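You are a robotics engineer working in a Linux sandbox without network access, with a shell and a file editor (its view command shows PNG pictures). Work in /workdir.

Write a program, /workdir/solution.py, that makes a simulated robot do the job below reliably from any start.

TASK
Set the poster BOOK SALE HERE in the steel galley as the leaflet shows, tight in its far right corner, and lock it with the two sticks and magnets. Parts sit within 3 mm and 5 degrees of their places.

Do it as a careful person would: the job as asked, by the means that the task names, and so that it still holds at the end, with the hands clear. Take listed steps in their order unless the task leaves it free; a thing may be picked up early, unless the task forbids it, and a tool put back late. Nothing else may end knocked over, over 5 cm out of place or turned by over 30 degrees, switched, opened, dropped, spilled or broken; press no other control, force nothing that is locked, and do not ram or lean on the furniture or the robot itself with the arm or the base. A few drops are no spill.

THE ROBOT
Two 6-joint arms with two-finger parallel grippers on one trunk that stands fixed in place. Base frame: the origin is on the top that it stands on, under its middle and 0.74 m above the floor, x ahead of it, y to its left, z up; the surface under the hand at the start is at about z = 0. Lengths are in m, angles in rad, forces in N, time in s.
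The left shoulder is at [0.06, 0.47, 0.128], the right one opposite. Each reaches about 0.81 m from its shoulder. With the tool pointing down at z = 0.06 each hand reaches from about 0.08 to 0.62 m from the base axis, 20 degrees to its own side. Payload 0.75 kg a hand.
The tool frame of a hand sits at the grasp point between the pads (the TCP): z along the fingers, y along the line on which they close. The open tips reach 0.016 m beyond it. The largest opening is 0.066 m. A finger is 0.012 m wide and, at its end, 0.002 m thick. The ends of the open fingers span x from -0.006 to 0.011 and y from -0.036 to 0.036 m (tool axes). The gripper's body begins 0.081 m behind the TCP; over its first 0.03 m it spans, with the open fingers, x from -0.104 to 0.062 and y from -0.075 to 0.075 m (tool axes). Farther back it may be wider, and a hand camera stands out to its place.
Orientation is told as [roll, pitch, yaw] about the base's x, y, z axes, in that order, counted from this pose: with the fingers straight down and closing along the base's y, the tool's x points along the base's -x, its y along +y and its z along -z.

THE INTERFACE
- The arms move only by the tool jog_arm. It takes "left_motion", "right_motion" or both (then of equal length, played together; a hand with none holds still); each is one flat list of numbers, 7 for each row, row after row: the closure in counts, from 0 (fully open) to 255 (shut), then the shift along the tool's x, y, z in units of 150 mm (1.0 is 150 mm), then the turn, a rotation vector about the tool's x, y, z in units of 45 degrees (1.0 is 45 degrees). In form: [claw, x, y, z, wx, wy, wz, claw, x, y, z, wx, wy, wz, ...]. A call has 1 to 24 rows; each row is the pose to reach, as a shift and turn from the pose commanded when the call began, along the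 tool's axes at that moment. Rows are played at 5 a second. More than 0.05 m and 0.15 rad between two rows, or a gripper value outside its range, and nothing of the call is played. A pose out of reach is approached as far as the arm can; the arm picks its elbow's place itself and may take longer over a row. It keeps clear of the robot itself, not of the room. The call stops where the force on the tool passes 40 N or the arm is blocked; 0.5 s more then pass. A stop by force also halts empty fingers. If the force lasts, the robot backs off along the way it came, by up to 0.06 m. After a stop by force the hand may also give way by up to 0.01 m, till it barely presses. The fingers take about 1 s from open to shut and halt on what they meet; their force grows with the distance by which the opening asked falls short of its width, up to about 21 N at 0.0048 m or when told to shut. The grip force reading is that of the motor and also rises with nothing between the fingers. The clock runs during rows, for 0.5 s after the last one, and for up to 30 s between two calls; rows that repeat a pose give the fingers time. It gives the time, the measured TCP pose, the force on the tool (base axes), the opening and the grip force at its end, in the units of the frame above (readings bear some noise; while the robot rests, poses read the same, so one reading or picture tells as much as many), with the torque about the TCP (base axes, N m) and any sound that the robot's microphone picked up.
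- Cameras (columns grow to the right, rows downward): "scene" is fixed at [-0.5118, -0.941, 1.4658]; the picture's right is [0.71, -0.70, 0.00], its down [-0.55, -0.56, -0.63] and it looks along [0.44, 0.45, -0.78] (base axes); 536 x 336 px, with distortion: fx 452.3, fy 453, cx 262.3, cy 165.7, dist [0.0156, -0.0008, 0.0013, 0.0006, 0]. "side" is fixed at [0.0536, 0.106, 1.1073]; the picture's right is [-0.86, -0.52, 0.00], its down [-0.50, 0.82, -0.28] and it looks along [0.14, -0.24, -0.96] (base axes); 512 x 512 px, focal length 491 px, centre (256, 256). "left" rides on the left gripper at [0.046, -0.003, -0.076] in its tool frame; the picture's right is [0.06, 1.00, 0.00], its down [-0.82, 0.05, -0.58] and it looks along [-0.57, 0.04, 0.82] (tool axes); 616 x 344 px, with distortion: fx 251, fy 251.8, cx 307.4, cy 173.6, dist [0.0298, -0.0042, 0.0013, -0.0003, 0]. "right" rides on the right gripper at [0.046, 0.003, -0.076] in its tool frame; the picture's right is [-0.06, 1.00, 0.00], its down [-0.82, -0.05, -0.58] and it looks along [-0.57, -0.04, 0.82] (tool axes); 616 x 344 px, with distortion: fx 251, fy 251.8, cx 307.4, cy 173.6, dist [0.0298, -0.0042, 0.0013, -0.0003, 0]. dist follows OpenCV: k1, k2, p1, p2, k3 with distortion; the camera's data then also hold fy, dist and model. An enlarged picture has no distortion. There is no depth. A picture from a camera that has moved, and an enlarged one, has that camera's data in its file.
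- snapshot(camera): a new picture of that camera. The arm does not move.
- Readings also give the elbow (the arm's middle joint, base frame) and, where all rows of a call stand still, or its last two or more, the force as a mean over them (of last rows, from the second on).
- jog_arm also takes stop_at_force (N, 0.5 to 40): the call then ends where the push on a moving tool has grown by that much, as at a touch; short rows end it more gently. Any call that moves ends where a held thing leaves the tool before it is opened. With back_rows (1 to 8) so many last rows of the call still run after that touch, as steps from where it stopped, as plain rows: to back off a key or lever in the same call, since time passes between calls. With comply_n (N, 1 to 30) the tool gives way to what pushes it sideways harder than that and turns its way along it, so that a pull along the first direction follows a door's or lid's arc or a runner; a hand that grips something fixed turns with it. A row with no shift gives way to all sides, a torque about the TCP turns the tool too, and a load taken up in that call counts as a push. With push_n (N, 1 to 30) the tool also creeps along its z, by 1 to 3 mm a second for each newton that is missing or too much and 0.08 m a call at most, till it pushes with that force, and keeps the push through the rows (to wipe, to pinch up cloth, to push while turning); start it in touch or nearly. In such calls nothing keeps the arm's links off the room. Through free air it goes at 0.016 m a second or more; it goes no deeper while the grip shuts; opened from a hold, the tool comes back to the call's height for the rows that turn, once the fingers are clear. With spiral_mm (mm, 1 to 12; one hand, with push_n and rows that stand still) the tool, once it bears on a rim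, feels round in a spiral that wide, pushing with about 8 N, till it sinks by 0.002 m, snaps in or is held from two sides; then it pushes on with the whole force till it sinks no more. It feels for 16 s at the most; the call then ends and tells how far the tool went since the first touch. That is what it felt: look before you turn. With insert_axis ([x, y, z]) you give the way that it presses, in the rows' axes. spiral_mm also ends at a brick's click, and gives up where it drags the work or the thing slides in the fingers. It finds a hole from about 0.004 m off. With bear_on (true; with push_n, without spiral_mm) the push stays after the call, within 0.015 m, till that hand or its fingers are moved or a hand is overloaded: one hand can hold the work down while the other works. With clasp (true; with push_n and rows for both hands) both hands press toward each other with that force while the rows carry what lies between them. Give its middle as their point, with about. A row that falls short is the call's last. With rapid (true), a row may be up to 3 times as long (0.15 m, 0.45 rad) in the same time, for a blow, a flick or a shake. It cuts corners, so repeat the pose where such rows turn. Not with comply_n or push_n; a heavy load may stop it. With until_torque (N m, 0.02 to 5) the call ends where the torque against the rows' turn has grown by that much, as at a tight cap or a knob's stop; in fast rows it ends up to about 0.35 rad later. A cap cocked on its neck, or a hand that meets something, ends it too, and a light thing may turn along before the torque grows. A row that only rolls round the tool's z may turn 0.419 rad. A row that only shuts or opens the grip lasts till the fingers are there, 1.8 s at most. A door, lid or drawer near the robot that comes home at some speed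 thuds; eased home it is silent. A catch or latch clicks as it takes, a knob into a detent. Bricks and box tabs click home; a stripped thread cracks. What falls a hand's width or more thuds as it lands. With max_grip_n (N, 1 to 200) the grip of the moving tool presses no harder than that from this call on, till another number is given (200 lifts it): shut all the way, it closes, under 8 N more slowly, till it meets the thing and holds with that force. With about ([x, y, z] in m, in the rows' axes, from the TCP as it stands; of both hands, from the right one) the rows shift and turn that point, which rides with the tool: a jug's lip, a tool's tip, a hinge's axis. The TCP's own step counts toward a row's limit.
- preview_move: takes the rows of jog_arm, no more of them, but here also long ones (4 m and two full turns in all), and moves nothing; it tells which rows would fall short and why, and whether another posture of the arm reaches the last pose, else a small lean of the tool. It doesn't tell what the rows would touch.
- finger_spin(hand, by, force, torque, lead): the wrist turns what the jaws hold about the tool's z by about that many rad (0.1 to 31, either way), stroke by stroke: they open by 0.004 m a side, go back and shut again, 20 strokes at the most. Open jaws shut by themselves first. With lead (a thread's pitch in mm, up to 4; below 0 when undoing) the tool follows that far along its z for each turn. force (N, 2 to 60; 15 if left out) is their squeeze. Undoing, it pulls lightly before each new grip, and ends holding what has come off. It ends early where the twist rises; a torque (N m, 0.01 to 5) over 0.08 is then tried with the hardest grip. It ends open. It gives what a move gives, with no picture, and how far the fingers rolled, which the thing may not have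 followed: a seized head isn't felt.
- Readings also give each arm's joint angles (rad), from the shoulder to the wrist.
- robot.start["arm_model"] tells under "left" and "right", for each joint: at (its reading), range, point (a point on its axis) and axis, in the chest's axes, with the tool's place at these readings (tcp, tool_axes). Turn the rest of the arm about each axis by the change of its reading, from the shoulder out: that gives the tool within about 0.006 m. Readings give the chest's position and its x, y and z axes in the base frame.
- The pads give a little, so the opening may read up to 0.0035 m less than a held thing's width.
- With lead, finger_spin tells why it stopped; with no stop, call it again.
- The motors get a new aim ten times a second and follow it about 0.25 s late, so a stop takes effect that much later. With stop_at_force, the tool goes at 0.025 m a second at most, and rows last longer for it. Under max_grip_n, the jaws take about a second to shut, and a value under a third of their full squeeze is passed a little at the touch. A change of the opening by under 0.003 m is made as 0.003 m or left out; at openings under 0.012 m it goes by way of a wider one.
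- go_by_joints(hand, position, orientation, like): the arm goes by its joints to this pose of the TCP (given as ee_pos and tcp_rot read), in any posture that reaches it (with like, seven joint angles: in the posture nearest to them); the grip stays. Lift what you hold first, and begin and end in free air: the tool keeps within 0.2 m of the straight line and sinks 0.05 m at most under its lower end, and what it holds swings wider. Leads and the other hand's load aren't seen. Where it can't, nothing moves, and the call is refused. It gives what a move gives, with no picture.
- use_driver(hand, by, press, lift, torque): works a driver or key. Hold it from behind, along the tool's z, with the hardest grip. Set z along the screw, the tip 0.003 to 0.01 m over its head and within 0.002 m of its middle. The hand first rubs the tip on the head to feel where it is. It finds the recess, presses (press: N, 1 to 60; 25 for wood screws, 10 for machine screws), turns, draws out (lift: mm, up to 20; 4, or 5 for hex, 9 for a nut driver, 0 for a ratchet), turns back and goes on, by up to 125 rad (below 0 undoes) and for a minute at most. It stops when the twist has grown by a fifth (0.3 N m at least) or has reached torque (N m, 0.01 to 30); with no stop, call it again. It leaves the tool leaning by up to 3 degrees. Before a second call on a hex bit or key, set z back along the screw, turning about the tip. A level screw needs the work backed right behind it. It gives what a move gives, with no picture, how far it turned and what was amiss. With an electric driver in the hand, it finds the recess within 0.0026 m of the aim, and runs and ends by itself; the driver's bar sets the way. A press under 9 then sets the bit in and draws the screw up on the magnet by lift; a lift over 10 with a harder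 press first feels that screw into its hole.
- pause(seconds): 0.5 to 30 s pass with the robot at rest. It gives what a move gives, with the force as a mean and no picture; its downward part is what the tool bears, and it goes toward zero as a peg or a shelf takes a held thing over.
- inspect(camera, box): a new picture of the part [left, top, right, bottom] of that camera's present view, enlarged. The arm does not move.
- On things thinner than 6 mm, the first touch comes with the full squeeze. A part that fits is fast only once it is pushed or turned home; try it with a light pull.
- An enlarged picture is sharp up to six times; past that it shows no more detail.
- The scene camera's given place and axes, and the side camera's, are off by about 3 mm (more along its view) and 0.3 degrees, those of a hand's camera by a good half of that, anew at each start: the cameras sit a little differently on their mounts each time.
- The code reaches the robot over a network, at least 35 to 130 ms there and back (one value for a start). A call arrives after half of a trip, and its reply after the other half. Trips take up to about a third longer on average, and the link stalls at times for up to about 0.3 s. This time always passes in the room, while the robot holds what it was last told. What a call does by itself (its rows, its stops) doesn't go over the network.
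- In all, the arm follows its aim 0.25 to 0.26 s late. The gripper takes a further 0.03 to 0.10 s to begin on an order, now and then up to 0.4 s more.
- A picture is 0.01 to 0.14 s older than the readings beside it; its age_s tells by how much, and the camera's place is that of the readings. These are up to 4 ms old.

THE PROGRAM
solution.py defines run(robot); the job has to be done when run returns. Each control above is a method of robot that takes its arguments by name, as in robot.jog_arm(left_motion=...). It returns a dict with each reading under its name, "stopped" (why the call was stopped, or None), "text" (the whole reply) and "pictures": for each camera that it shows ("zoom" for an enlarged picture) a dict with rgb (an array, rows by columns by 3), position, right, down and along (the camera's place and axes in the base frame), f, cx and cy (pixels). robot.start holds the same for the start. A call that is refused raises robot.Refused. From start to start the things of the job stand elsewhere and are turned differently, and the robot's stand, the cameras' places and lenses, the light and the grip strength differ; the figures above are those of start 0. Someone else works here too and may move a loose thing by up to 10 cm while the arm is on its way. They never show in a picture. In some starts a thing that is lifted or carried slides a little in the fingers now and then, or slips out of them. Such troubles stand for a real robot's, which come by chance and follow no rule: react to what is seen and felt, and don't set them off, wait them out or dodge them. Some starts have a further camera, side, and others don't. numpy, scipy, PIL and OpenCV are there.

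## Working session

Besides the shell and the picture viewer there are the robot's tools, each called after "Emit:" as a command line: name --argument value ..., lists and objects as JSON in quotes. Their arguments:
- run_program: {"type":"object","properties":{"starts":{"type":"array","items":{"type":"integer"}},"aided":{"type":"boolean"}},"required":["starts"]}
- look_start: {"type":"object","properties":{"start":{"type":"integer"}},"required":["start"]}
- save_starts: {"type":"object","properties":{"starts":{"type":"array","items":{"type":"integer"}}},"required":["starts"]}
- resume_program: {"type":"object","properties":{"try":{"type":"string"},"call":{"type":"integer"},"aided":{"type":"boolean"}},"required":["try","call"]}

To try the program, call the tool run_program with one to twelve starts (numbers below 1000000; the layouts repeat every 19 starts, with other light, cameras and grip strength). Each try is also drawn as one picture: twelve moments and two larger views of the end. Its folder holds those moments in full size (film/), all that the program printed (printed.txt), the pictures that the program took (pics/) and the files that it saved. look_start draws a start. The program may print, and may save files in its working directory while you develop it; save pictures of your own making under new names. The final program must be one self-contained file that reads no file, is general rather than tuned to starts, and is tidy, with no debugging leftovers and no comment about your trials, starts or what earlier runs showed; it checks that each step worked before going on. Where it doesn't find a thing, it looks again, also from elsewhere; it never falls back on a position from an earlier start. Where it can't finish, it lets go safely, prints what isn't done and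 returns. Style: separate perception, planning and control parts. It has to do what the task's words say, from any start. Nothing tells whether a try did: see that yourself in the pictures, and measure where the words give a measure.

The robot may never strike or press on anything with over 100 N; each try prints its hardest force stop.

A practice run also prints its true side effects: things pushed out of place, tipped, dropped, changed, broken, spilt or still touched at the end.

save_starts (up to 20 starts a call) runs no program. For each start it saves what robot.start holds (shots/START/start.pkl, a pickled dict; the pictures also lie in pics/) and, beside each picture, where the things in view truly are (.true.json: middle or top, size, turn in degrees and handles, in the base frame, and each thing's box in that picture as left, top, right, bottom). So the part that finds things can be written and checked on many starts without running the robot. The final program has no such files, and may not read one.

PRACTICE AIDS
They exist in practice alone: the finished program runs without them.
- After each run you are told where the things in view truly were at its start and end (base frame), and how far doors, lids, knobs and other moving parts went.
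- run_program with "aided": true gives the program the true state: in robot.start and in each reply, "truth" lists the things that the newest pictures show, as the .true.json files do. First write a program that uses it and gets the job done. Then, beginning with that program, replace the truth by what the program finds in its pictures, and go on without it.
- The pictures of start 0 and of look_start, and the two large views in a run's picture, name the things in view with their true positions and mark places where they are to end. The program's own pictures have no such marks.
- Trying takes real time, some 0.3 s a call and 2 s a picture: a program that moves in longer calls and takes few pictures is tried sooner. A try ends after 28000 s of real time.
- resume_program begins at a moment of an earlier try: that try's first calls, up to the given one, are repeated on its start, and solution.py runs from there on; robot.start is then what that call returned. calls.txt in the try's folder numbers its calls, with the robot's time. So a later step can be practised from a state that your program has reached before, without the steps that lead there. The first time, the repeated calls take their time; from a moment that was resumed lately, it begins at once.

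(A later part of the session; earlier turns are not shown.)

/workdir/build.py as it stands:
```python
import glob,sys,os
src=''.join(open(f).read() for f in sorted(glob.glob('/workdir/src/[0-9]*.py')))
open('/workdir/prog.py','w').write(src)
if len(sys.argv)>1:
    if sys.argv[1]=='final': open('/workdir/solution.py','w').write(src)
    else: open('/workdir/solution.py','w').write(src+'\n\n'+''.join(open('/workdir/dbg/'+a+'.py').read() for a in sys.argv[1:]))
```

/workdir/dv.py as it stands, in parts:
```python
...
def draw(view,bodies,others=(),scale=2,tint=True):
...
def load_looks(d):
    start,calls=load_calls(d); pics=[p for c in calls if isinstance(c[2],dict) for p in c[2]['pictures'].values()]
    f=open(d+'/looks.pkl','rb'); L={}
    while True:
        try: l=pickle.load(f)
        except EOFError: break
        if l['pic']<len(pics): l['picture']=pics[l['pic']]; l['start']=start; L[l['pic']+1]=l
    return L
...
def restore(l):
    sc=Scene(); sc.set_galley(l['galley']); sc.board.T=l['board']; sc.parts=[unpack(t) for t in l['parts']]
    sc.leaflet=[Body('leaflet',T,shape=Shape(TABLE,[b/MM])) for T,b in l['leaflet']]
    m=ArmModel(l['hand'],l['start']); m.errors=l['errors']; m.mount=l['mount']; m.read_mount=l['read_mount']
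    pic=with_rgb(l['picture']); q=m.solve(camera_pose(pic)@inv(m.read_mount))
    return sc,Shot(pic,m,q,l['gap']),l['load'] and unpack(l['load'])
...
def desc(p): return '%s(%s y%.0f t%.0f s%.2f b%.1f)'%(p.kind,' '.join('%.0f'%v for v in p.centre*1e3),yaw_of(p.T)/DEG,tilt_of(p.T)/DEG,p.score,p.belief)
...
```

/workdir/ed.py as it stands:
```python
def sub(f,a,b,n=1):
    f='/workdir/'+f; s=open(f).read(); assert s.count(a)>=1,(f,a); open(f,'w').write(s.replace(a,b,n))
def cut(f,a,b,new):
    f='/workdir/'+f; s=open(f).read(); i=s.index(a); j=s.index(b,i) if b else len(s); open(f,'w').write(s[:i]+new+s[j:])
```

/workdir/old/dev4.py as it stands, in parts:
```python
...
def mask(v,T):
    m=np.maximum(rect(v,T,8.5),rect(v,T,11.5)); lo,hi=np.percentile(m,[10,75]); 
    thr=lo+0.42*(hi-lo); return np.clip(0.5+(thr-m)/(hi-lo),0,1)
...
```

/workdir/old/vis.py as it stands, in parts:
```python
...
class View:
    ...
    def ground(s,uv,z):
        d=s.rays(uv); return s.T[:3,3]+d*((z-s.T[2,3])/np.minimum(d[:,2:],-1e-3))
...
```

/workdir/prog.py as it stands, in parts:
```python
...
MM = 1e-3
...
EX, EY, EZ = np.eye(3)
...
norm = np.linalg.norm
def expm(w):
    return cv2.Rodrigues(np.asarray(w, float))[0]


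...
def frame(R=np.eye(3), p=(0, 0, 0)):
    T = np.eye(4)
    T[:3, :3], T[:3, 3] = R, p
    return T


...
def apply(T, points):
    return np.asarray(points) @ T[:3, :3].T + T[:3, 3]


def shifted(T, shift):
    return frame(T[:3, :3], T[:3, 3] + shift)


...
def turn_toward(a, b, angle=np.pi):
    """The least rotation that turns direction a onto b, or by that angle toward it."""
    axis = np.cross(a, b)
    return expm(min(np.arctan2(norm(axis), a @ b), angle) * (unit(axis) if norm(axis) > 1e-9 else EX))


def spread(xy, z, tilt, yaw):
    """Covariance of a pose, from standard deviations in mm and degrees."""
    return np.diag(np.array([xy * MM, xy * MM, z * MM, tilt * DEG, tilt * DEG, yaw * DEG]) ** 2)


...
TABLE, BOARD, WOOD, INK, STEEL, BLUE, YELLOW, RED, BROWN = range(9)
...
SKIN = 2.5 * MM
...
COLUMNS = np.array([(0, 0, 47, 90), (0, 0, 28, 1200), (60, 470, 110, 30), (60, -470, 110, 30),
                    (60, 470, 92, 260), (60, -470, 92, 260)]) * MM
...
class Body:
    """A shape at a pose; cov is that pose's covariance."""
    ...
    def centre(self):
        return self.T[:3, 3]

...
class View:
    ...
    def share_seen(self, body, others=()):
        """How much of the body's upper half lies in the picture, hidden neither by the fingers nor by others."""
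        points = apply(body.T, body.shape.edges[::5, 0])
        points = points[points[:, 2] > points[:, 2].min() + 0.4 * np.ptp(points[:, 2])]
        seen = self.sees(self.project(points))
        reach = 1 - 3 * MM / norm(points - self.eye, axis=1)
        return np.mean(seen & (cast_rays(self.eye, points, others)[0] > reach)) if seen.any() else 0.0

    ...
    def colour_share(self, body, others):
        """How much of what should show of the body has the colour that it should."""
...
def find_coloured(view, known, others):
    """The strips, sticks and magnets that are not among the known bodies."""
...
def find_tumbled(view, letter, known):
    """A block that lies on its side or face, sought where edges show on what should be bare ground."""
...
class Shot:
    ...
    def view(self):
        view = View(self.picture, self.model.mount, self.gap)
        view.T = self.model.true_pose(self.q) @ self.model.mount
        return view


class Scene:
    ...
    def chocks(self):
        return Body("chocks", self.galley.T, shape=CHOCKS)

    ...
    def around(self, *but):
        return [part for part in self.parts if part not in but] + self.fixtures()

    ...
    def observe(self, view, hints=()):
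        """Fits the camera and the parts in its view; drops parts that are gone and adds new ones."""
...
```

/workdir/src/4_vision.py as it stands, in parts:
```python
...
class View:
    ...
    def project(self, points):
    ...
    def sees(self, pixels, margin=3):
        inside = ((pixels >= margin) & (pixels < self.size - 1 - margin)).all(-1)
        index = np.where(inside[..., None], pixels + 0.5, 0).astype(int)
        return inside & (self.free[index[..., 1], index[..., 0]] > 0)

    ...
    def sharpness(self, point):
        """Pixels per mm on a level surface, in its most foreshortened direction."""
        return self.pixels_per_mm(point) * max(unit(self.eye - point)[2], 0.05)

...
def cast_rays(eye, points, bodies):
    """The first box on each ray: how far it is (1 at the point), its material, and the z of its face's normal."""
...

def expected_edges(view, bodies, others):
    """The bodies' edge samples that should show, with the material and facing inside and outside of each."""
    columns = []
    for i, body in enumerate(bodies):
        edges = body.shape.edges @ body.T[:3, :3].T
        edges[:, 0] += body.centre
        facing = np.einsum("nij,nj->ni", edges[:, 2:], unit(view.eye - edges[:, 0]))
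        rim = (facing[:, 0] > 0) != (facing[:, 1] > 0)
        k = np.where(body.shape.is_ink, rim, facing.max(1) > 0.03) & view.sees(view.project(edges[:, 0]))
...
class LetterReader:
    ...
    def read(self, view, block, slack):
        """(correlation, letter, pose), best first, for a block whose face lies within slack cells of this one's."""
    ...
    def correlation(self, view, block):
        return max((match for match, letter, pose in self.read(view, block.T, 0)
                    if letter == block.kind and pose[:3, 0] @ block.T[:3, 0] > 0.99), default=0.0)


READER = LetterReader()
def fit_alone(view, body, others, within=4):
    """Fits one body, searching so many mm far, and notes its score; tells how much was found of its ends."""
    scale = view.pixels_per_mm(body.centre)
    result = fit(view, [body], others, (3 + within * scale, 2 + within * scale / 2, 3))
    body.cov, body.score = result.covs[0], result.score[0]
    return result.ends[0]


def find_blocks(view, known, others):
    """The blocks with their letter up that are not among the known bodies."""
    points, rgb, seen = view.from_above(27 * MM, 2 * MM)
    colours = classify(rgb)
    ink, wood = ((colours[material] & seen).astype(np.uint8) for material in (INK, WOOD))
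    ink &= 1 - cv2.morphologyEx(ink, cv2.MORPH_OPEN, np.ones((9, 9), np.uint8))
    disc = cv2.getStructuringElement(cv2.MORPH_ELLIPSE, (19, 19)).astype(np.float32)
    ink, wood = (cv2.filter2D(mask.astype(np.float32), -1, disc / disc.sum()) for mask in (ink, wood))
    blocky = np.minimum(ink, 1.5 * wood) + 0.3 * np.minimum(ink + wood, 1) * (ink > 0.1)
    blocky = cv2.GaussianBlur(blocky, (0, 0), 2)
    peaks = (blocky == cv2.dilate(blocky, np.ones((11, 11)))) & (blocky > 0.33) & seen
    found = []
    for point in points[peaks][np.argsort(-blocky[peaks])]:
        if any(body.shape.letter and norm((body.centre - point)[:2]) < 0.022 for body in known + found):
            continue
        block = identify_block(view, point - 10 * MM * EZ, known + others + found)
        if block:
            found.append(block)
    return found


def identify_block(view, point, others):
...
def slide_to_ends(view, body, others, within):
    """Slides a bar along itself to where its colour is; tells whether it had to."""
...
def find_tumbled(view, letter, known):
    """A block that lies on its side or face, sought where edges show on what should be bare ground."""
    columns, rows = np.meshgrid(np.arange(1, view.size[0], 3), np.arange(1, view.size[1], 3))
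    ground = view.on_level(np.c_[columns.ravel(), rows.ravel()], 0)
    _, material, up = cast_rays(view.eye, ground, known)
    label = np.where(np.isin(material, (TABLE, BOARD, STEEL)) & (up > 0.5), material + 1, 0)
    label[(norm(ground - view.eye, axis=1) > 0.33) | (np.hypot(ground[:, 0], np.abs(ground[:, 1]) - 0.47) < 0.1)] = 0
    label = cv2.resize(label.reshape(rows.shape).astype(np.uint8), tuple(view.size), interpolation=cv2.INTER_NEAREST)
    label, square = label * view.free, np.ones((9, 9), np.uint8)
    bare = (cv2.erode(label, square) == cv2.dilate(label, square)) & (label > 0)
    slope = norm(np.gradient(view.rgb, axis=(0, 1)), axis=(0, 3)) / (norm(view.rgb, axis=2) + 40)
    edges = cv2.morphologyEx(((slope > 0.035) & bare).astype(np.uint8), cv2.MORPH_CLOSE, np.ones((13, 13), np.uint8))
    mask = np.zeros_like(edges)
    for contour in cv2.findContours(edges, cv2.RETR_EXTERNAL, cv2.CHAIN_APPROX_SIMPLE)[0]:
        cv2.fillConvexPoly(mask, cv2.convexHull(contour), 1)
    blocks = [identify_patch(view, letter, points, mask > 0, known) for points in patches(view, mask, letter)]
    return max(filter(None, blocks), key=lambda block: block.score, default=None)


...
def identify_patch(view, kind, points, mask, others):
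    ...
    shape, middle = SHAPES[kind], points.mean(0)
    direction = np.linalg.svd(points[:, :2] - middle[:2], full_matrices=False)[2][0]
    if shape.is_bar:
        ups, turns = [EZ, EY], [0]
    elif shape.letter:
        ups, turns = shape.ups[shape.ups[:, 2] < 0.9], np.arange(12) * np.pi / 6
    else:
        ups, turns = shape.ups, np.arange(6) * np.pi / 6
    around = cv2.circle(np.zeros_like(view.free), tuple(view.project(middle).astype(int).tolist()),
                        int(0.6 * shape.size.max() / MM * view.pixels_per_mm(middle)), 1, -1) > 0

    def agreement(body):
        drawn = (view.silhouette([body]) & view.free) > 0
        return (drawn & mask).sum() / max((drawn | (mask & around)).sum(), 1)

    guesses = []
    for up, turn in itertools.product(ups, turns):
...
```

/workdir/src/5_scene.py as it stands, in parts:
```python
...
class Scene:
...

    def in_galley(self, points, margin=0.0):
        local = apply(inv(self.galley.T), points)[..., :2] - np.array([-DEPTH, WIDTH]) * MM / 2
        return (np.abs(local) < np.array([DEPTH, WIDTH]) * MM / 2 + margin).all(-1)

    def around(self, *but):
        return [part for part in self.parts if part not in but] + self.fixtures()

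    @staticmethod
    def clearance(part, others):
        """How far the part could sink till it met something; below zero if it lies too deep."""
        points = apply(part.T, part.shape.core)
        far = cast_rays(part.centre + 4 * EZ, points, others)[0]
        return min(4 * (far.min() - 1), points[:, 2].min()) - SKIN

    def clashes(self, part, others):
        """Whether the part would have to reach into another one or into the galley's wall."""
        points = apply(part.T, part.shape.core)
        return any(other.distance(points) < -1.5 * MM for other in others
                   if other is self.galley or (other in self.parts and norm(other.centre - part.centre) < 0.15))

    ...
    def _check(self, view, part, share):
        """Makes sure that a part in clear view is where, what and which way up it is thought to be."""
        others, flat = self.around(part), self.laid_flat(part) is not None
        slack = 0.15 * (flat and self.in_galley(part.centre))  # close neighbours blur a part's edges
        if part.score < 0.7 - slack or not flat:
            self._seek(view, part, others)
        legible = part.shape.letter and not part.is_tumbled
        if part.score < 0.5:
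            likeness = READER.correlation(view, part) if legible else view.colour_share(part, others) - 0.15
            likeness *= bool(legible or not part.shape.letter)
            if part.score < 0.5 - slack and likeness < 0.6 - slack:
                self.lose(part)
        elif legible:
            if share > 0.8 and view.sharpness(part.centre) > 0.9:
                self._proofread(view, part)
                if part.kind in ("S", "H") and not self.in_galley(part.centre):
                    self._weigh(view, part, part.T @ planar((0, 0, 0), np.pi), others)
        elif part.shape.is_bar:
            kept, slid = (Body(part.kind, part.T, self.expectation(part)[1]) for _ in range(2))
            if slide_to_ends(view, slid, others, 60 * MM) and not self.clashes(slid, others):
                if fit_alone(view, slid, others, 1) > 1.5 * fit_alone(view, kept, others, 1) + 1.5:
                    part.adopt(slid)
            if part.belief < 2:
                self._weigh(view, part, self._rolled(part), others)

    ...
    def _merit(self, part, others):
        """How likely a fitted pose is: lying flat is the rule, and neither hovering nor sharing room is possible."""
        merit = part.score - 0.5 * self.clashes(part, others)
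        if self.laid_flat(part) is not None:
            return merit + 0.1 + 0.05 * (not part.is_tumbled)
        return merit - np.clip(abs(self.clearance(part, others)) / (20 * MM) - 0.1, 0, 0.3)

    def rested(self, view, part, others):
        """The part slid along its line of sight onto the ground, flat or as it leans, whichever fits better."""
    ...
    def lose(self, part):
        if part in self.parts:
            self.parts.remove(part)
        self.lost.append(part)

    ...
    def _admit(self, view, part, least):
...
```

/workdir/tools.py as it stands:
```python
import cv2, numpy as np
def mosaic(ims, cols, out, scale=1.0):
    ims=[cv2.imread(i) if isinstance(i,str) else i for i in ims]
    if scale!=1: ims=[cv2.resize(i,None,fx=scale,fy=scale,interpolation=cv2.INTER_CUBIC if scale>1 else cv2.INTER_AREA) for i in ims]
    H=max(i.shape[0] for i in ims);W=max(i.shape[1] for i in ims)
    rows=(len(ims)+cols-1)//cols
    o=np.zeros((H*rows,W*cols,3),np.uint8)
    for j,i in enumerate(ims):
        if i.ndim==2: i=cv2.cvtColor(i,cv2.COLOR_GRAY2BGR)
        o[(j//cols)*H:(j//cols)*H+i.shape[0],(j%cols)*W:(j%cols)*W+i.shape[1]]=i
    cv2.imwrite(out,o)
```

View /workdir/tmp/b.png

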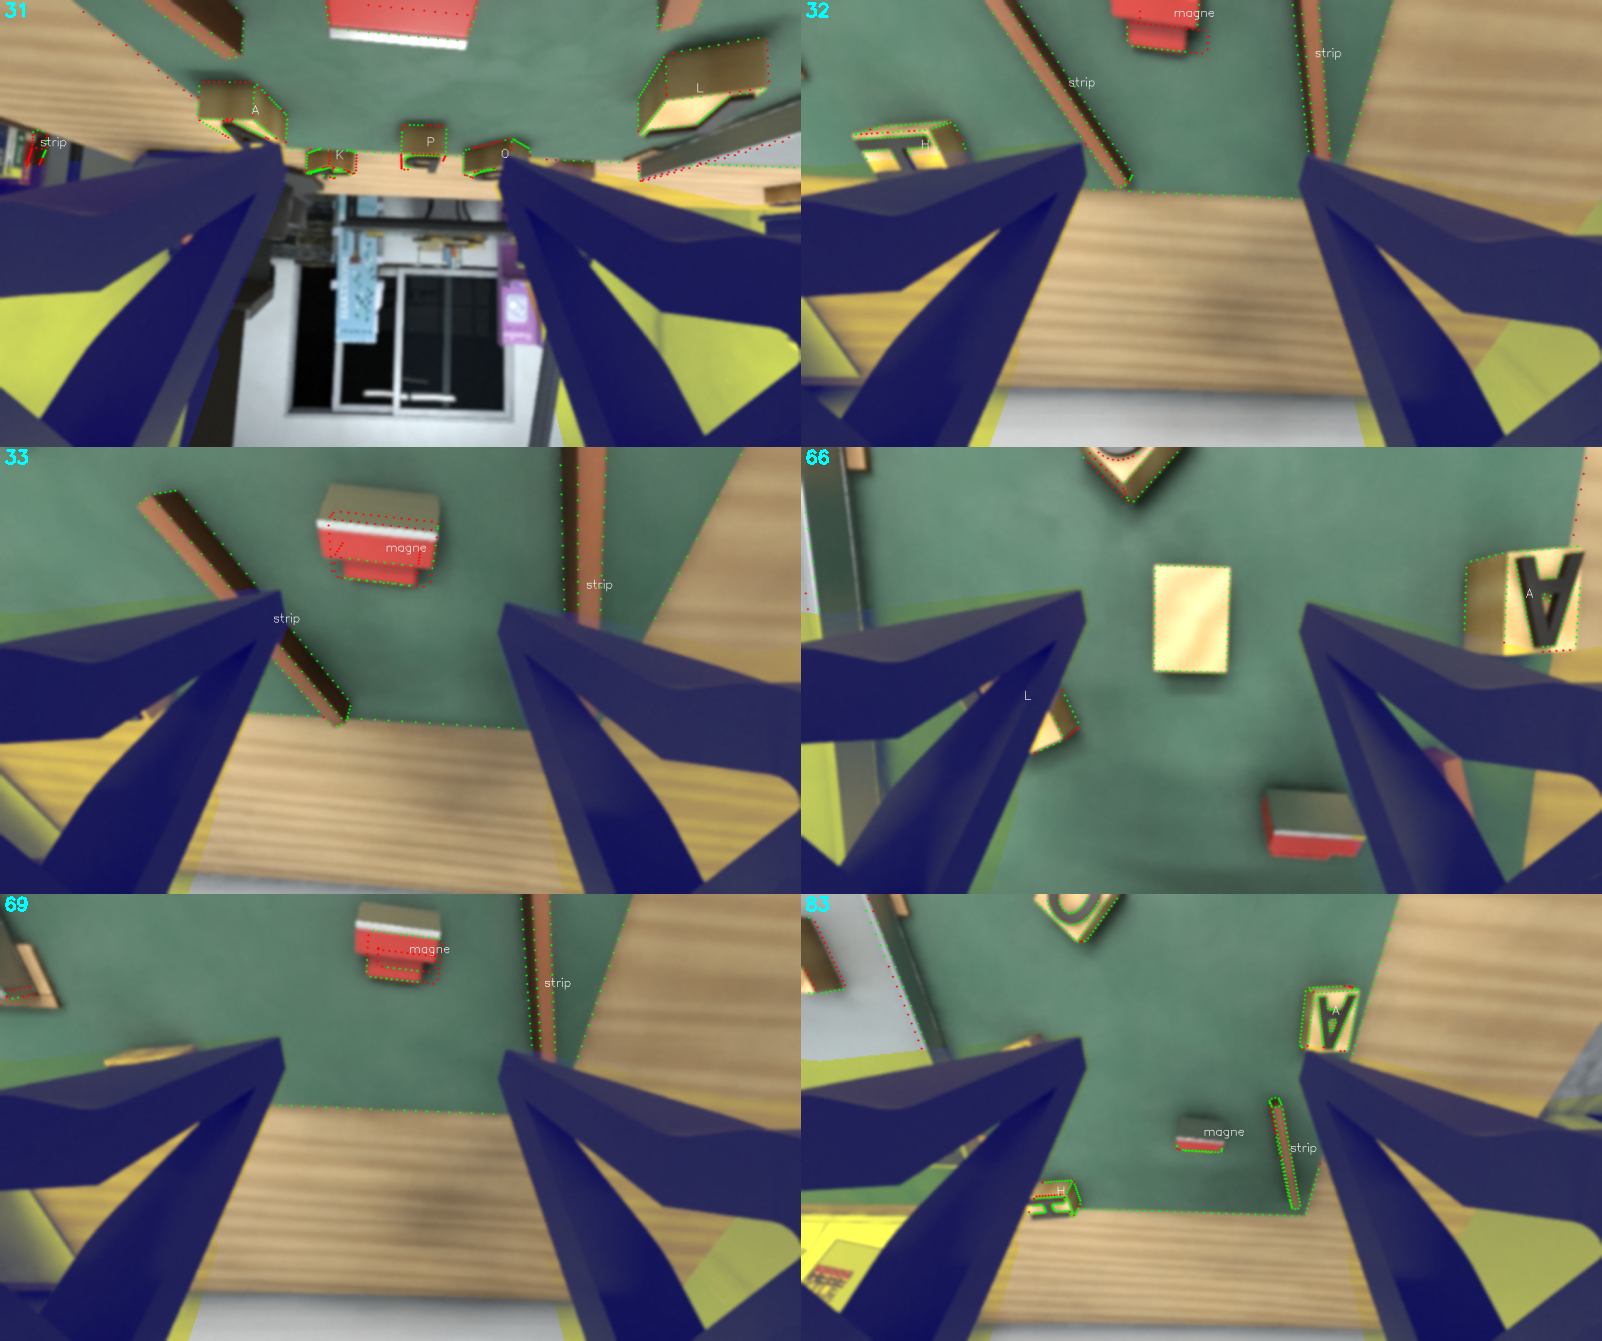

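View /workdir/tmp/a.png

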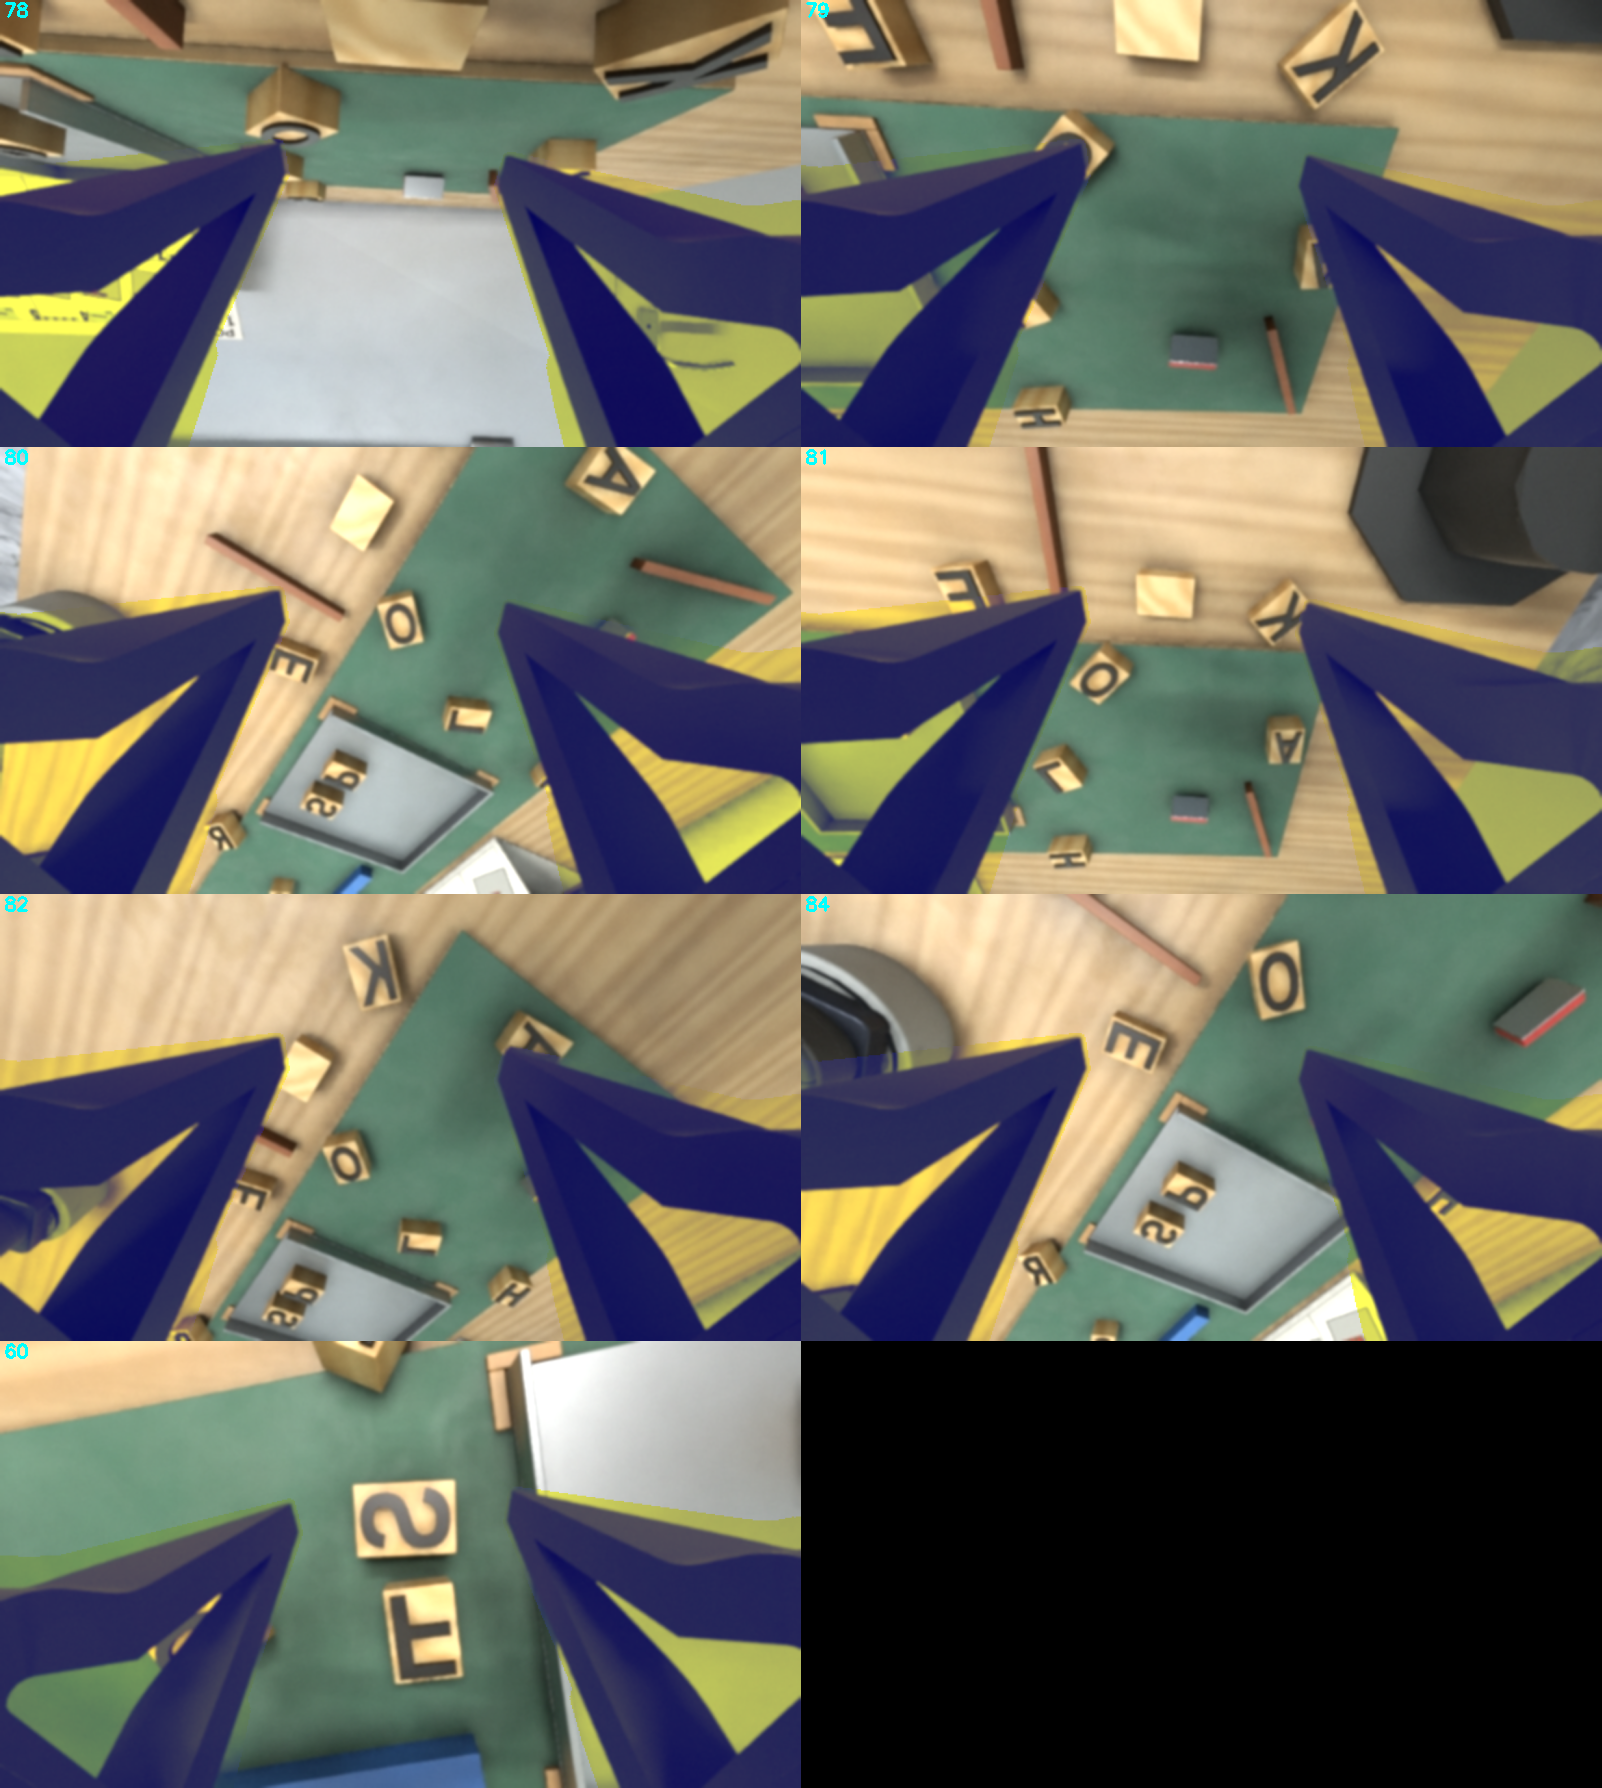

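```bash
cd /workdir; cat > t16.py <<'E'
from dv import *
L=load_looks('runs/013_start10')
_fa=prog.fit_alone
def trace(on):
    def fa(view,body,others,within=4):
        d=desc(body); r=_fa(view,body,others,within); print('     ',d,'->',desc(body),'col %.2f seen %.2f'%(view.colour_share(body,others),view.share_seen(body,others))); return r
    prog.fit_alone=fa if on else _fa
sc,shot,load=restore(L[33]); v=shot.view()
sc.parts=[p for p in sc.parts if not(p.kind=='magnet' and p.centre[1]>0)]
sc.discover=lambda *a:None; sc.observe(v)
trace(1); print([desc(p) for p in find_coloured(v,sc.parts+[sc.chocks()],[sc.galley,sc.board])])
ims=[]
_p=prog.patches
def patches(view,mask,kind):
    im=draw(view,[],scale=1); im[mask>0,2]=255; ims.append(im); return _p(view,mask,kind)
prog.patches=patches
for n in (80,81,82):
    trace(0)
    sc,shot,load=restore(L[n]); v=shot.view(); sc.discover=lambda *a:None; sc.observe(v)
    trace(n==81); b=find_tumbled(v,'F',sc.around()); print(n,b and desc(b))
mosaic(ims,2,'tmp/a.png')
E
python t16.py
```

```text
      magnet(414 269 20 y85 t0 s0.00 b0.0) -> magnet(424 266 -11 y87 t3 s0.40 b0.0) col 0.00 seen 0.00
      magnet(414 269 20 y115 t0 s0.00 b0.0) -> magnet(417 269 9 y88 t4 s0.69 b0.0) col 1.00 seen 1.00
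      magnet(414 272 17 y85 t90 s0.00 b0.0) -> magnet(416 274 22 y76 t80 s0.28 b0.0) col 0.79 seen 1.00
      magnet(414 269 20 y-125 t0 s0.00 b0.0) -> magnet(407 267 30 y-115 t7 s0.17 b0.0) col 0.65 seen 1.00
      magnet(417 268 17 y85 t90 s0.00 b0.0) -> magnet(410 270 19 y88 t110 s0.84 b0.0) col 1.00 seen 1.00
      magnet(412 266 17 y-125 t90 s0.00 b0.0) -> magnet(415 268 28 y-128 t100 s0.33 b0.0) col 0.59 seen 1.00
      magnet(411 271 16 y-125 t114 s0.00 b0.0) -> magnet(413 273 21 y-124 t111 s0.19 b0.0) col 0.56 seen 1.00
      magnet(412 272 17 y115 t90 s0.00 b0.0) -> magnet(409 277 24 y131 t78 s0.19 b0.0) col 0.63 seen 1.00
['magnet(417 269 9 y88 t4 s0.69 b0.0)']
80 F(167 245 4 y-118 t178 s0.75 b0.0)
      F(109 382 17 y125 t90 s0.00 b0.0) -> F(105 380 17 y138 t94 s0.09 b0.0) col 0.04 seen 1.00
      F(109 382 17 y-55 t90 s0.00 b0.0) -> F(103 381 16 y-45 t99 s0.17 b0.0) col 0.09 seen 1.00
      F(109 383 17 y155 t90 s0.00 b0.0) -> F(111 385 18 y155 t88 s0.05 b0.0) col 0.16 seen 1.00
      F(109 383 17 y-25 t90 s0.00 b0.0) -> F(111 384 18 y-24 t88 s0.05 b0.0) col 0.20 seen 1.00
      F(109 383 17 y65 t90 s0.00 b0.0) -> F(114 384 18 y50 t87 s0.09 b0.0) col 0.15 seen 1.00
      F(109 383 17 y-115 t90 s0.00 b0.0) -> F(110 383 17 y-117 t86 s0.06 b0.0) col 0.06 seen 1.00
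      F(107 385 17 y-55 t90 s0.00 b0.0) -> F(106 387 17 y-44 t78 s0.23 b0.0) col 0.06 seen 1.00
      F(107 385 17 y125 t90 s0.00 b0.0) -> F(106 387 17 y136 t79 s0.26 b0.0) col 0.04 seen 1.00
      F(109 382 17 y35 t90 s0.00 b0.0) -> F(107 382 17 y44 t104 s0.35 b0.0) col 0.00 seen 1.00
      F(109 382 17 y-145 t90 s0.00 b0.0) -> F(107 383 17 y-139 t100 s0.12 b0.0) col 0.10 seen 1.00
      F(108 383 16 y0 t180 s0.00 b0.0) -> F(106 383 16 y-168 t176 s0.11 b0.0) col 0.28 seen 1.00
      F(108 383 16 y0 t180 s0.00 b0.0) -> F(106 383 16 y12 t176 s0.11 b0.0) col 0.28 seen 1.00
      F(108 382 17 y95 t90 s0.00 b0.0) -> F(102 382 18 y101 t88 s0.09 b0.0) col 0.29 seen 1.00
      F(108 382 17 y-85 t90 s0.00 b0.0) -> F(107 378 14 y-90 t90 s0.12 b0.0) col 0.26 seen 1.00
      F(108 382 17 y5 t90 s0.00 b0.0) -> F(105 382 16 y30 t95 s0.12 b0.0) col 0.14 seen 1.00
      F(108 382 17 y-175 t90 s0.00 b0.0) -> F(109 386 16 y-153 t89 s0.10 b0.0) col 0.19 seen 1.00
      F(107 382 17 y-25 t90 s0.00 b0.0) -> F(100 375 15 y-24 t96 s0.12 b0.0) col 0.41 seen 1.00
      F(107 382 17 y155 t90 s0.00 b0.0) -> F(103 379 17 y152 t85 s0.05 b0.0) col 0.47 seen 1.00
      F(106 384 17 y-25 t90 s0.00 b0.0) -> F(109 385 18 y-24 t92 s0.08 b0.0) col 0.21 seen 1.00
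      F(106 384 17 y155 t90 s0.00 b0.0) -> F(109 385 18 y156 t92 s0.08 b0.0) col 0.21 seen 1.00
      F(107 385 17 y-145 t90 s0.00 b0.0) -> F(105 385 17 y-134 t76 s0.30 b0.0) col 0.04 seen 1.00
      F(107 385 17 y35 t90 s0.00 b0.0) -> F(105 385 17 y46 t76 s0.32 b0.0) col 0.04 seen 1.00
      F(106 384 17 y-115 t90 s0.00 b0.0) -> F(108 384 17 y-123 t94 s0.10 b0.0) col 0.24 seen 1.00
      F(106 384 17 y65 t90 s0.00 b0.0) -> F(108 384 17 y56 t93 s0.11 b0.0) col 0.24 seen 1.00
      F(104 423 17 y170 t90 s0.00 b0.0) -> F(103 424 18 y159 t93 s0.03 b0.0) col 0.24 seen 1.00
      F(104 423 17 y-10 t90 s0.00 b0.0) -> F(103 424 18 y-21 t93 s0.03 b0.0) col 0.18 seen 1.00
      F(104 423 17 y80 t90 s0.00 b0.0) -> F(105 423 18 y73 t91 s0.03 b0.0) col 0.23 seen 1.00
      F(104 423 17 y-100 t90 s0.00 b0.0) -> F(105 423 18 y-108 t89 s0.03 b0.0) col 0.25 seen 1.00
      F(101 423 17 y-100 t90 s0.00 b0.0) -> F(102 423 18 y-102 t87 s0.03 b0.0) col 0.05 seen 1.00
      F(101 423 17 y80 t90 s0.00 b0.0) -> F(102 424 17 y77 t88 s0.03 b0.0) col 0.06 seen 1.00
      F(103 423 16 y0 t180 s0.00 b0.0) -> F(102 424 16 y-88 t179 s0.03 b0.0) col 0.00 seen 1.00
      F(103 423 16 y0 t180 s0.00 b0.0) -> F(102 424 16 y95 t179 s0.03 b0.0) col 0.00 seen 1.00
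      F(101 423 17 y-10 t90 s0.00 b0.0) -> F(103 422 17 y-12 t89 s0.04 b0.0) col 0.05 seen 1.00
      F(101 423 17 y170 t90 s0.00 b0.0) -> F(102 423 17 y167 t90 s0.04 b0.0) col 0.04 seen 1.00
      F(103 421 17 y-10 t90 s0.00 b0.0) -> F(101 424 17 y-10 t93 s0.02 b0.0) col 0.30 seen 1.00
      F(103 421 17 y170 t90 s0.00 b0.0) -> F(100 421 17 y168 t91 s0.02 b0.0) col 0.31 seen 1.00
      F(103 424 17 y170 t90 s0.00 b0.0) -> F(102 427 16 y169 t83 s0.04 b0.0) col 0.00 seen 1.00
      F(103 424 17 y-10 t90 s0.00 b0.0) -> F(102 427 16 y-11 t83 s0.04 b0.0) col 0.00 seen 1.00
      F(104 423 17 y-160 t90 s0.00 b0.0) -> F(106 423 17 y-161 t90 s0.01 b0.0) col 0.00 seen 1.00
      F(104 423 17 y20 t90 s0.00 b0.0) -> F(106 423 17 y19 t91 s0.01 b0.0) col 0.00 seen 1.00
      F(103 421 17 y80 t90 s0.00 b0.0) -> F(106 422 18 y79 t90 s0.01 b0.0) col 0.31 seen 1.00
      F(103 421 17 y-100 t90 s0.00 b0.0) -> F(103 422 18 y-102 t91 s0.01 b0.0) col 0.21 seen 1.00
      F(103 423 16 y0 t180 s0.00 b0.0) -> F(103 425 16 y113 t180 s0.03 b0.0) col 0.00 seen 1.00
      F(103 423 16 y0 t180 s0.00 b0.0) -> F(103 425 16 y-59 t180 s0.03 b0.0) col 0.00 seen 1.00
      F(104 422 17 y50 t90 s0.00 b0.0) -> F(103 427 17 y53 t88 s0.06 b0.0) col 0.28 seen 1.00
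      F(104 422 17 y-130 t90 s0.00 b0.0) -> F(102 425 18 y-130 t87 s0.04 b0.0) col 0.27 seen 1.00
      F(103 423 16 y0 t180 s0.00 b0.0) -> F(104 423 16 y40 t180 s0.01 b0.0) col 0.00 seen 1.00
      F(103 423 16 y0 t180 s0.00 b0.0) -> F(104 423 16 y-148 t180 s0.01 b0.0) col 0.00 seen 1.00
      F(173 256 16 y0 t180 s0.00 b0.0) -> F(175 255 12 y141 t175 s0.23 b0.0) col 1.00 seen 1.00
      F(173 256 16 y0 t180 s0.00 b0.0) -> F(176 255 11 y-50 t175 s0.24 b0.0) col 1.00 seen 1.00
      F(173 256 16 y0 t180 s0.00 b0.0) -> F(173 264 14 y-82 t175 s0.20 b0.0) col 1.00 seen 1.00
      F(173 256 16 y0 t180 s0.00 b0.0) -> F(173 264 13 y97 t175 s0.20 b0.0) col 1.00 seen 1.00
      F(173 256 16 y0 t180 s0.00 b0.0) -> F(172 257 22 y98 t179 s0.19 b0.0) col 1.00 seen 1.00
      F(173 256 16 y0 t180 s0.00 b0.0) -> F(172 257 22 y-38 t179 s0.19 b0.0) col 1.00 seen 1.00
      F(173 256 16 y0 t180 s0.00 b0.0) -> F(170 254 18 y-14 t178 s0.23 b0.0) col 1.00 seen 1.00
      F(173 256 16 y0 t180 s0.00 b0.0) -> F(170 254 18 y165 t178 s0.23 b0.0) col 1.00 seen 1.00
      F(173 256 16 y0 t180 s0.00 b0.0) -> F(172 253 15 y62 t176 s0.22 b0.0) col 1.00 seen 1.00
      F(173 256 16 y0 t180 s0.00 b0.0) -> F(173 253 15 y-122 t176 s0.21 b0.0) col 1.00 seen 1.00
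      F(173 256 16 y0 t180 s0.00 b0.0) -> F(167 251 23 y105 t176 s0.56 b0.0) col 1.00 seen 1.00
      F(173 256 16 y0 t180 s0.00 b0.0) -> F(167 251 23 y-75 t176 s0.56 b0.0) col 1.00 seen 1.00
      F(172 257 17 y-23 t90 s0.00 b0.0) -> F(177 262 11 y-28 t92 s0.18 b0.0) col 0.70 seen 1.00
      F(172 257 17 y157 t90 s0.00 b0.0) -> F(175 257 15 y153 t97 s0.13 b0.0) col 0.82 seen 1.00
      F(172 256 17 y7 t90 s0.00 b0.0) -> F(172 252 14 y20 t92 s0.23 b0.0) col 0.74 seen 1.00
      F(172 256 17 y-173 t90 s0.00 b0.0) -> F(171 263 18 y-176 t89 s0.21 b0.0) col 0.80 seen 1.00
      F(175 256 17 y-173 t90 s0.00 b0.0) -> F(178 255 18 y-172 t89 s0.16 b0.0) col 1.00 seen 1.00
      F(175 256 17 y7 t90 s0.00 b0.0) -> F(175 255 18 y15 t92 s0.14 b0.0) col 1.00 seen 1.00
      F(175 256 17 y157 t90 s0.00 b0.0) -> F(179 261 13 y144 t87 s0.22 b0.0) col 1.00 seen 1.00
      F(175 256 17 y-23 t90 s0.00 b0.0) -> F(178 261 14 y-36 t88 s0.24 b0.0) col 1.00 seen 1.00
      F(172 255 17 y37 t90 s0.00 b0.0) -> F(178 255 17 y36 t85 s0.22 b0.0) col 0.73 seen 1.00
      F(172 255 17 y-143 t90 s0.00 b0.0) -> F(179 255 16 y-147 t94 s0.19 b0.0) col 0.80 seen 1.00
      F(175 257 17 y-143 t90 s0.00 b0.0) -> F(179 257 19 y-138 t94 s0.25 b0.0) col 1.00 seen 1.00
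      F(175 257 17 y37 t90 s0.00 b0.0) -> F(178 258 19 y44 t94 s0.23 b0.0) col 1.00 seen 1.00
81 F(167 251 23 y-75 t176 s0.56 b0.0)
82 F(168 246 6 y-155 t170 s0.57 b0.0)
```

View /workdir/tmp/a.png

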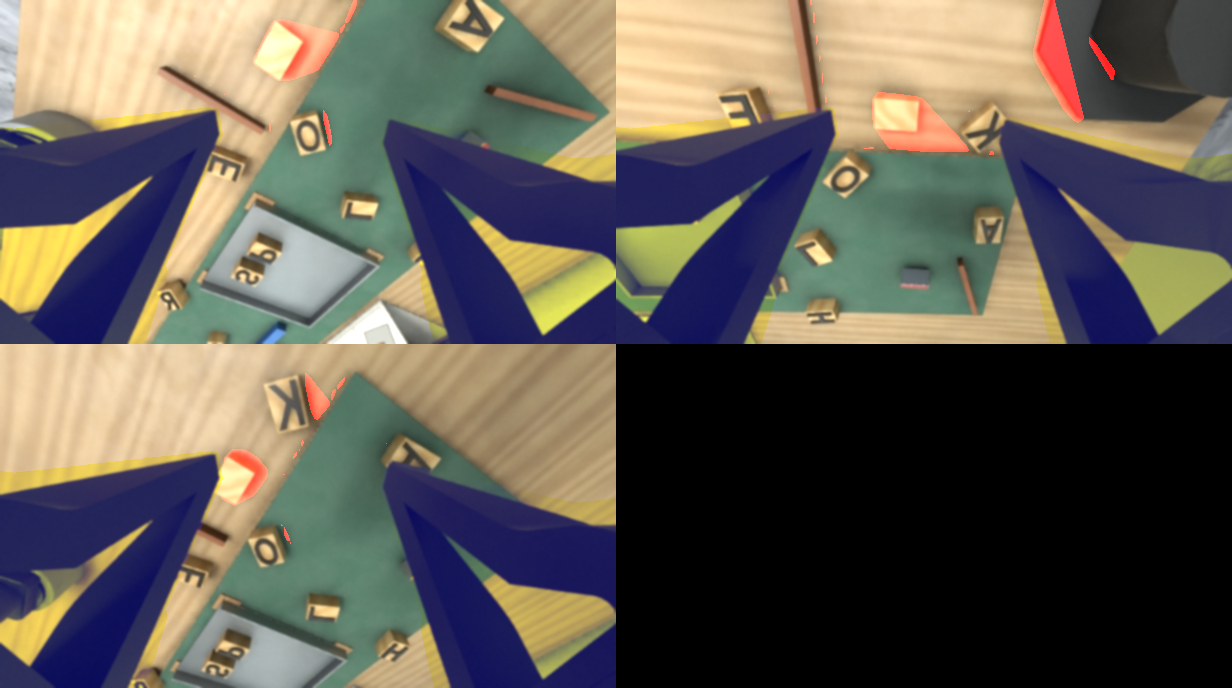

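```bash
cd /workdir; cp -r src old/src_ctx6; python - <<'E'
from ed import *
f='src/4_vision.py'
cut(f,'    around = cv2.circle(',None,'''    ticks = np.linspace(-0.6, 0.6, 45) * shape.size.max()
    grid = middle + np.array([(x, y, 0) for x in ticks for y in ticks if np.hypot(x, y) < ticks[-1]])
    grid = grid[view.sees(view.project(grid))]
    columns, rows = view.project(grid).round().astype(int).T
    marked = mask[rows, columns]

    def drawn(body):
        return ~np.isin(cast_rays(view.eye, grid, [body])[1], (TABLE, STEEL))

    def agreement(body):
        return (drawn(body) & marked).sum() / max((drawn(body) | marked).sum(), 1)

    guesses = []
    for up, turn in itertools.product(ups, turns):
        R = expm((np.arctan2(direction[1], direction[0]) + turn) * EZ) @ turn_toward(up, EZ)
        body = Body(kind, frame(R, middle), spread(8, 6, 6, 10))
        if shape.is_bar:
            slide_to_ends(view, body, others, 50 * MM)
        elif drawn(body).any():
            body.T = shifted(body.T, middle - grid[drawn(body)].mean(0))
        guesses.append(body)
    best, merit = None, 1.1
    for body in sorted(guesses, key=agreement, reverse=True)[:24 if shape.letter else 10]:
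        fit_alone(view, body, others, 5)
        total = body.score + agreement(body) + 0.05 * (not body.is_tumbled)
        total -= np.clip(abs(clearance(body, others)) / (40 * MM) - 0.1, 0, 0.2) * (not shape.is_bar)
        if shape.letter:
            total += view.colour_share(body, others) - 1
        if body.score > 0.45 and total > merit and view.share_seen(body, others) > (0.45 if shape.is_bar else 0.8):
            best, merit = body, total
    return best
''')
sub(f,'''def expected_edges(''','''def clearance(part, others):
    """How far the part could sink till it met something; below zero if it lies too deep."""
    points = apply(part.T, part.shape.core)
    far = cast_rays(part.centre + 4 * EZ, points, others)[0]
    return min(4 * (far.min() - 1), points[:, 2].min()) - SKIN


def expected_edges(''')
sub(f,'''    label[(norm(ground - view.eye, axis=1) > 0.33) | (np.hypot(ground[:, 0], np.abs(ground[:, 1]) - 0.47) < 0.1)] = 0
''','''    under_board = cast_rays(ground.mean(0) + 4 * EZ, ground, [body for body in known if body.kind == "board"])[1] == BOARD
    near_robot = (norm(ground[:, None, :2] - COLUMNS[:, :2], axis=2) < COLUMNS[:, 2] + 8 * MM).any(1)
    label[(norm(ground - view.eye, axis=1) > 0.33) | near_robot | (under_board & (material == TABLE))] = 0
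''')
f='src/5_scene.py'
cut(f,'    @staticmethod\n    def clearance','    def clashes','')
s=open(f).read().replace('self.clearance(','clearance('); open(f,'w').write(s)
sub(f,'''        legible = part.shape.letter and not part.is_tumbled
        if part.score < 0.5:
            likeness = READER.correlation(view, part) if legible else view.colour_share(part, others) - 0.15
            likeness *= bool(legible or not part.shape.letter)
            if part.score < 0.5 - slack and likeness < 0.6 - slack:
                self.lose(part)
        elif legible:''','''        legible = part.shape.letter and not part.is_tumbled
        if part.score < 0.5:
            likeness = READER.correlation(view, part) if legible else view.colour_share(part, others) - 0.15
            likeness *= bool(legible or part.shape.is_bar or slack)
            if part.score < 0.5 - slack and likeness < 0.6 - slack:
                self.lose(part)
        elif part.shape.letter and part.is_tumbled:
            if identify_block(view, part.centre, others):
                self.lose(part)
        elif legible:''')
sub(f,'''        if block:
            self._admit(view, self.rested(view, block, self.around()), 0.75)''','''        if block and view.sharpness(block.centre) > 0.7:
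            self._admit(view, self.rested(view, block, self.around()), 0.75)''')
E
grep -n "def cut" -A12 ed.py; cat t2.py t12.py; python t16.py | grep -v "^      F"
```

```text
3:def cut(f,a,b,new):
4-    f='/workdir/'+f; s=open(f).read(); i=s.index(a); j=s.index(b,i) if b else len(s); open(f,'w').write(s[:i]+new+s[j:])
from dv import *
for d in sys.argv[1:]:
    s=int(d.split('start')[1]); rb=Replay(d,strict=False); job=Job(rb); t=time.time()
    shots=[]; o=Arm.shoot
    def shoot(self): shots.append(o(self)); return shots[-1]
    Arm.shoot=shoot
    for a in job.arms: a.take_command()
    job.survey(); Arm.shoot=o
    sc=job.scene
    print('galley',sc.galley.centre*1e3,round(yaw_of(sc.galley.T)/DEG,2),'board',(inv(sc.galley.T)@sc.board.T)[:2,3]*1e3,[l.shape.boxes[0,:,1] for l in sc.leaflet],'t %.1f'%(time.time()-t))
    for a in job.arms: print(a.model.errors[:6]/DEG,a.model.errors[6:]*100,(a.model.mount-a.model.read_mount)[:3,3]*1e3)
    compare(sc,s)
    pickle.dump((shots,sc.galley.T,sc.board.T,[(p.kind,p.T) for p in sc.parts]),open(f'tmp/shots{s}.pkl','wb'))
# t12.py run... : replay the looks of a run through the present perception, carrying the scene along where no action lies between
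from dv import *
for r in sys.argv[1:]:
    L=load_looks(glob.glob('runs/'+r)[0]); t=time.time(); print('==',r); sl=leaflet_steps()
    for n,l in L.items():
        sc,shot,load=restore(l); before={p:p.T for p in sc.parts}; T0=load and load.T; v=shot.view()
        if load: sc.measure_load(v,shot.model.true_pose(shot.q),load)
        sc.observe(v); out=[]
        out+=['GONE '+desc(p) for p in before if p not in sc.parts]+['NEW '+desc(p) for p in sc.parts if p not in before]
        out+=['MOVED %s %s'%(desc(p),(offset(p.T,T)*[1e3,1e3,1e3,57,57,57]).round()) for p,T in before.items() if p in sc.parts and norm(offset(p.T,T)*[1,1,1,.03,.03,.03])>(0.003 if sc.in_galley(p.centre) else 0.007)]
        if load and (load.score<0.75 or norm(offset(load.T,T0)*[1,1,1,.05,.05,.05])>0.004 or load.kind=='magnet'): out.append('LOAD %s %s s%.2f'%(load.kind,(offset(load.T,T0)*[1e3,1e3,1e3,57,57,57]).round(1),load.score))
        if out: print(n,*out)
      magnet(409 270 17 y85 t114 s0.00 b0.0) -> magnet(409 270 20 y88 t110 s0.84 b0.0) col 1.00 seen 1.00
      magnet(412 270 17 y85 t90 s0.00 b0.0) -> magnet(410 270 20 y88 t110 s0.84 b0.0) col 1.00 seen 1.00
      magnet(415 268 17 y85 t0 s0.00 b0.0) -> magnet(418 270 10 y87 t2 s0.62 b0.0) col 1.00 seen 1.00
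      magnet(415 268 17 y115 t0 s0.00 b0.0) -> magnet(416 274 15 y89 t3 s0.56 b0.0) col 0.65 seen 1.00
      magnet(415 268 17 y-125 t0 s0.00 b0.0) -> magnet(411 269 22 y-118 t6 s0.16 b0.0) col 0.75 seen 1.00
      magnet(413 269 17 y-125 t114 s0.00 b0.0) -> magnet(411 272 24 y-128 t110 s0.16 b0.0) col 0.57 seen 1.00
      magnet(414 270 17 y115 t114 s0.00 b0.0) -> magnet(414 269 17 y116 t115 s0.17 b0.0) col 0.69 seen 1.00
      magnet(412 269 17 y115 t90 s0.00 b0.0) -> magnet(408 272 19 y116 t100 s0.22 b0.0) col 0.61 seen 1.00
      magnet(412 268 17 y115 t90 s0.00 b0.0) -> magnet(412 267 14 y104 t88 s0.20 b0.0) col 0.69 seen 1.00
      magnet(412 270 17 y-125 t90 s0.00 b0.0) -> magnet(413 271 18 y-130 t98 s0.24 b0.0) col 0.62 seen 1.00
['magnet(409 270 20 y88 t110 s0.84 b0.0)']
80 F(167 245 5 y-110 t178 s0.73 b0.0)
81 F(167 251 24 y109 t176 s0.56 b0.0)
82 F(168 246 6 y28 t170 s0.56 b0.0)
```

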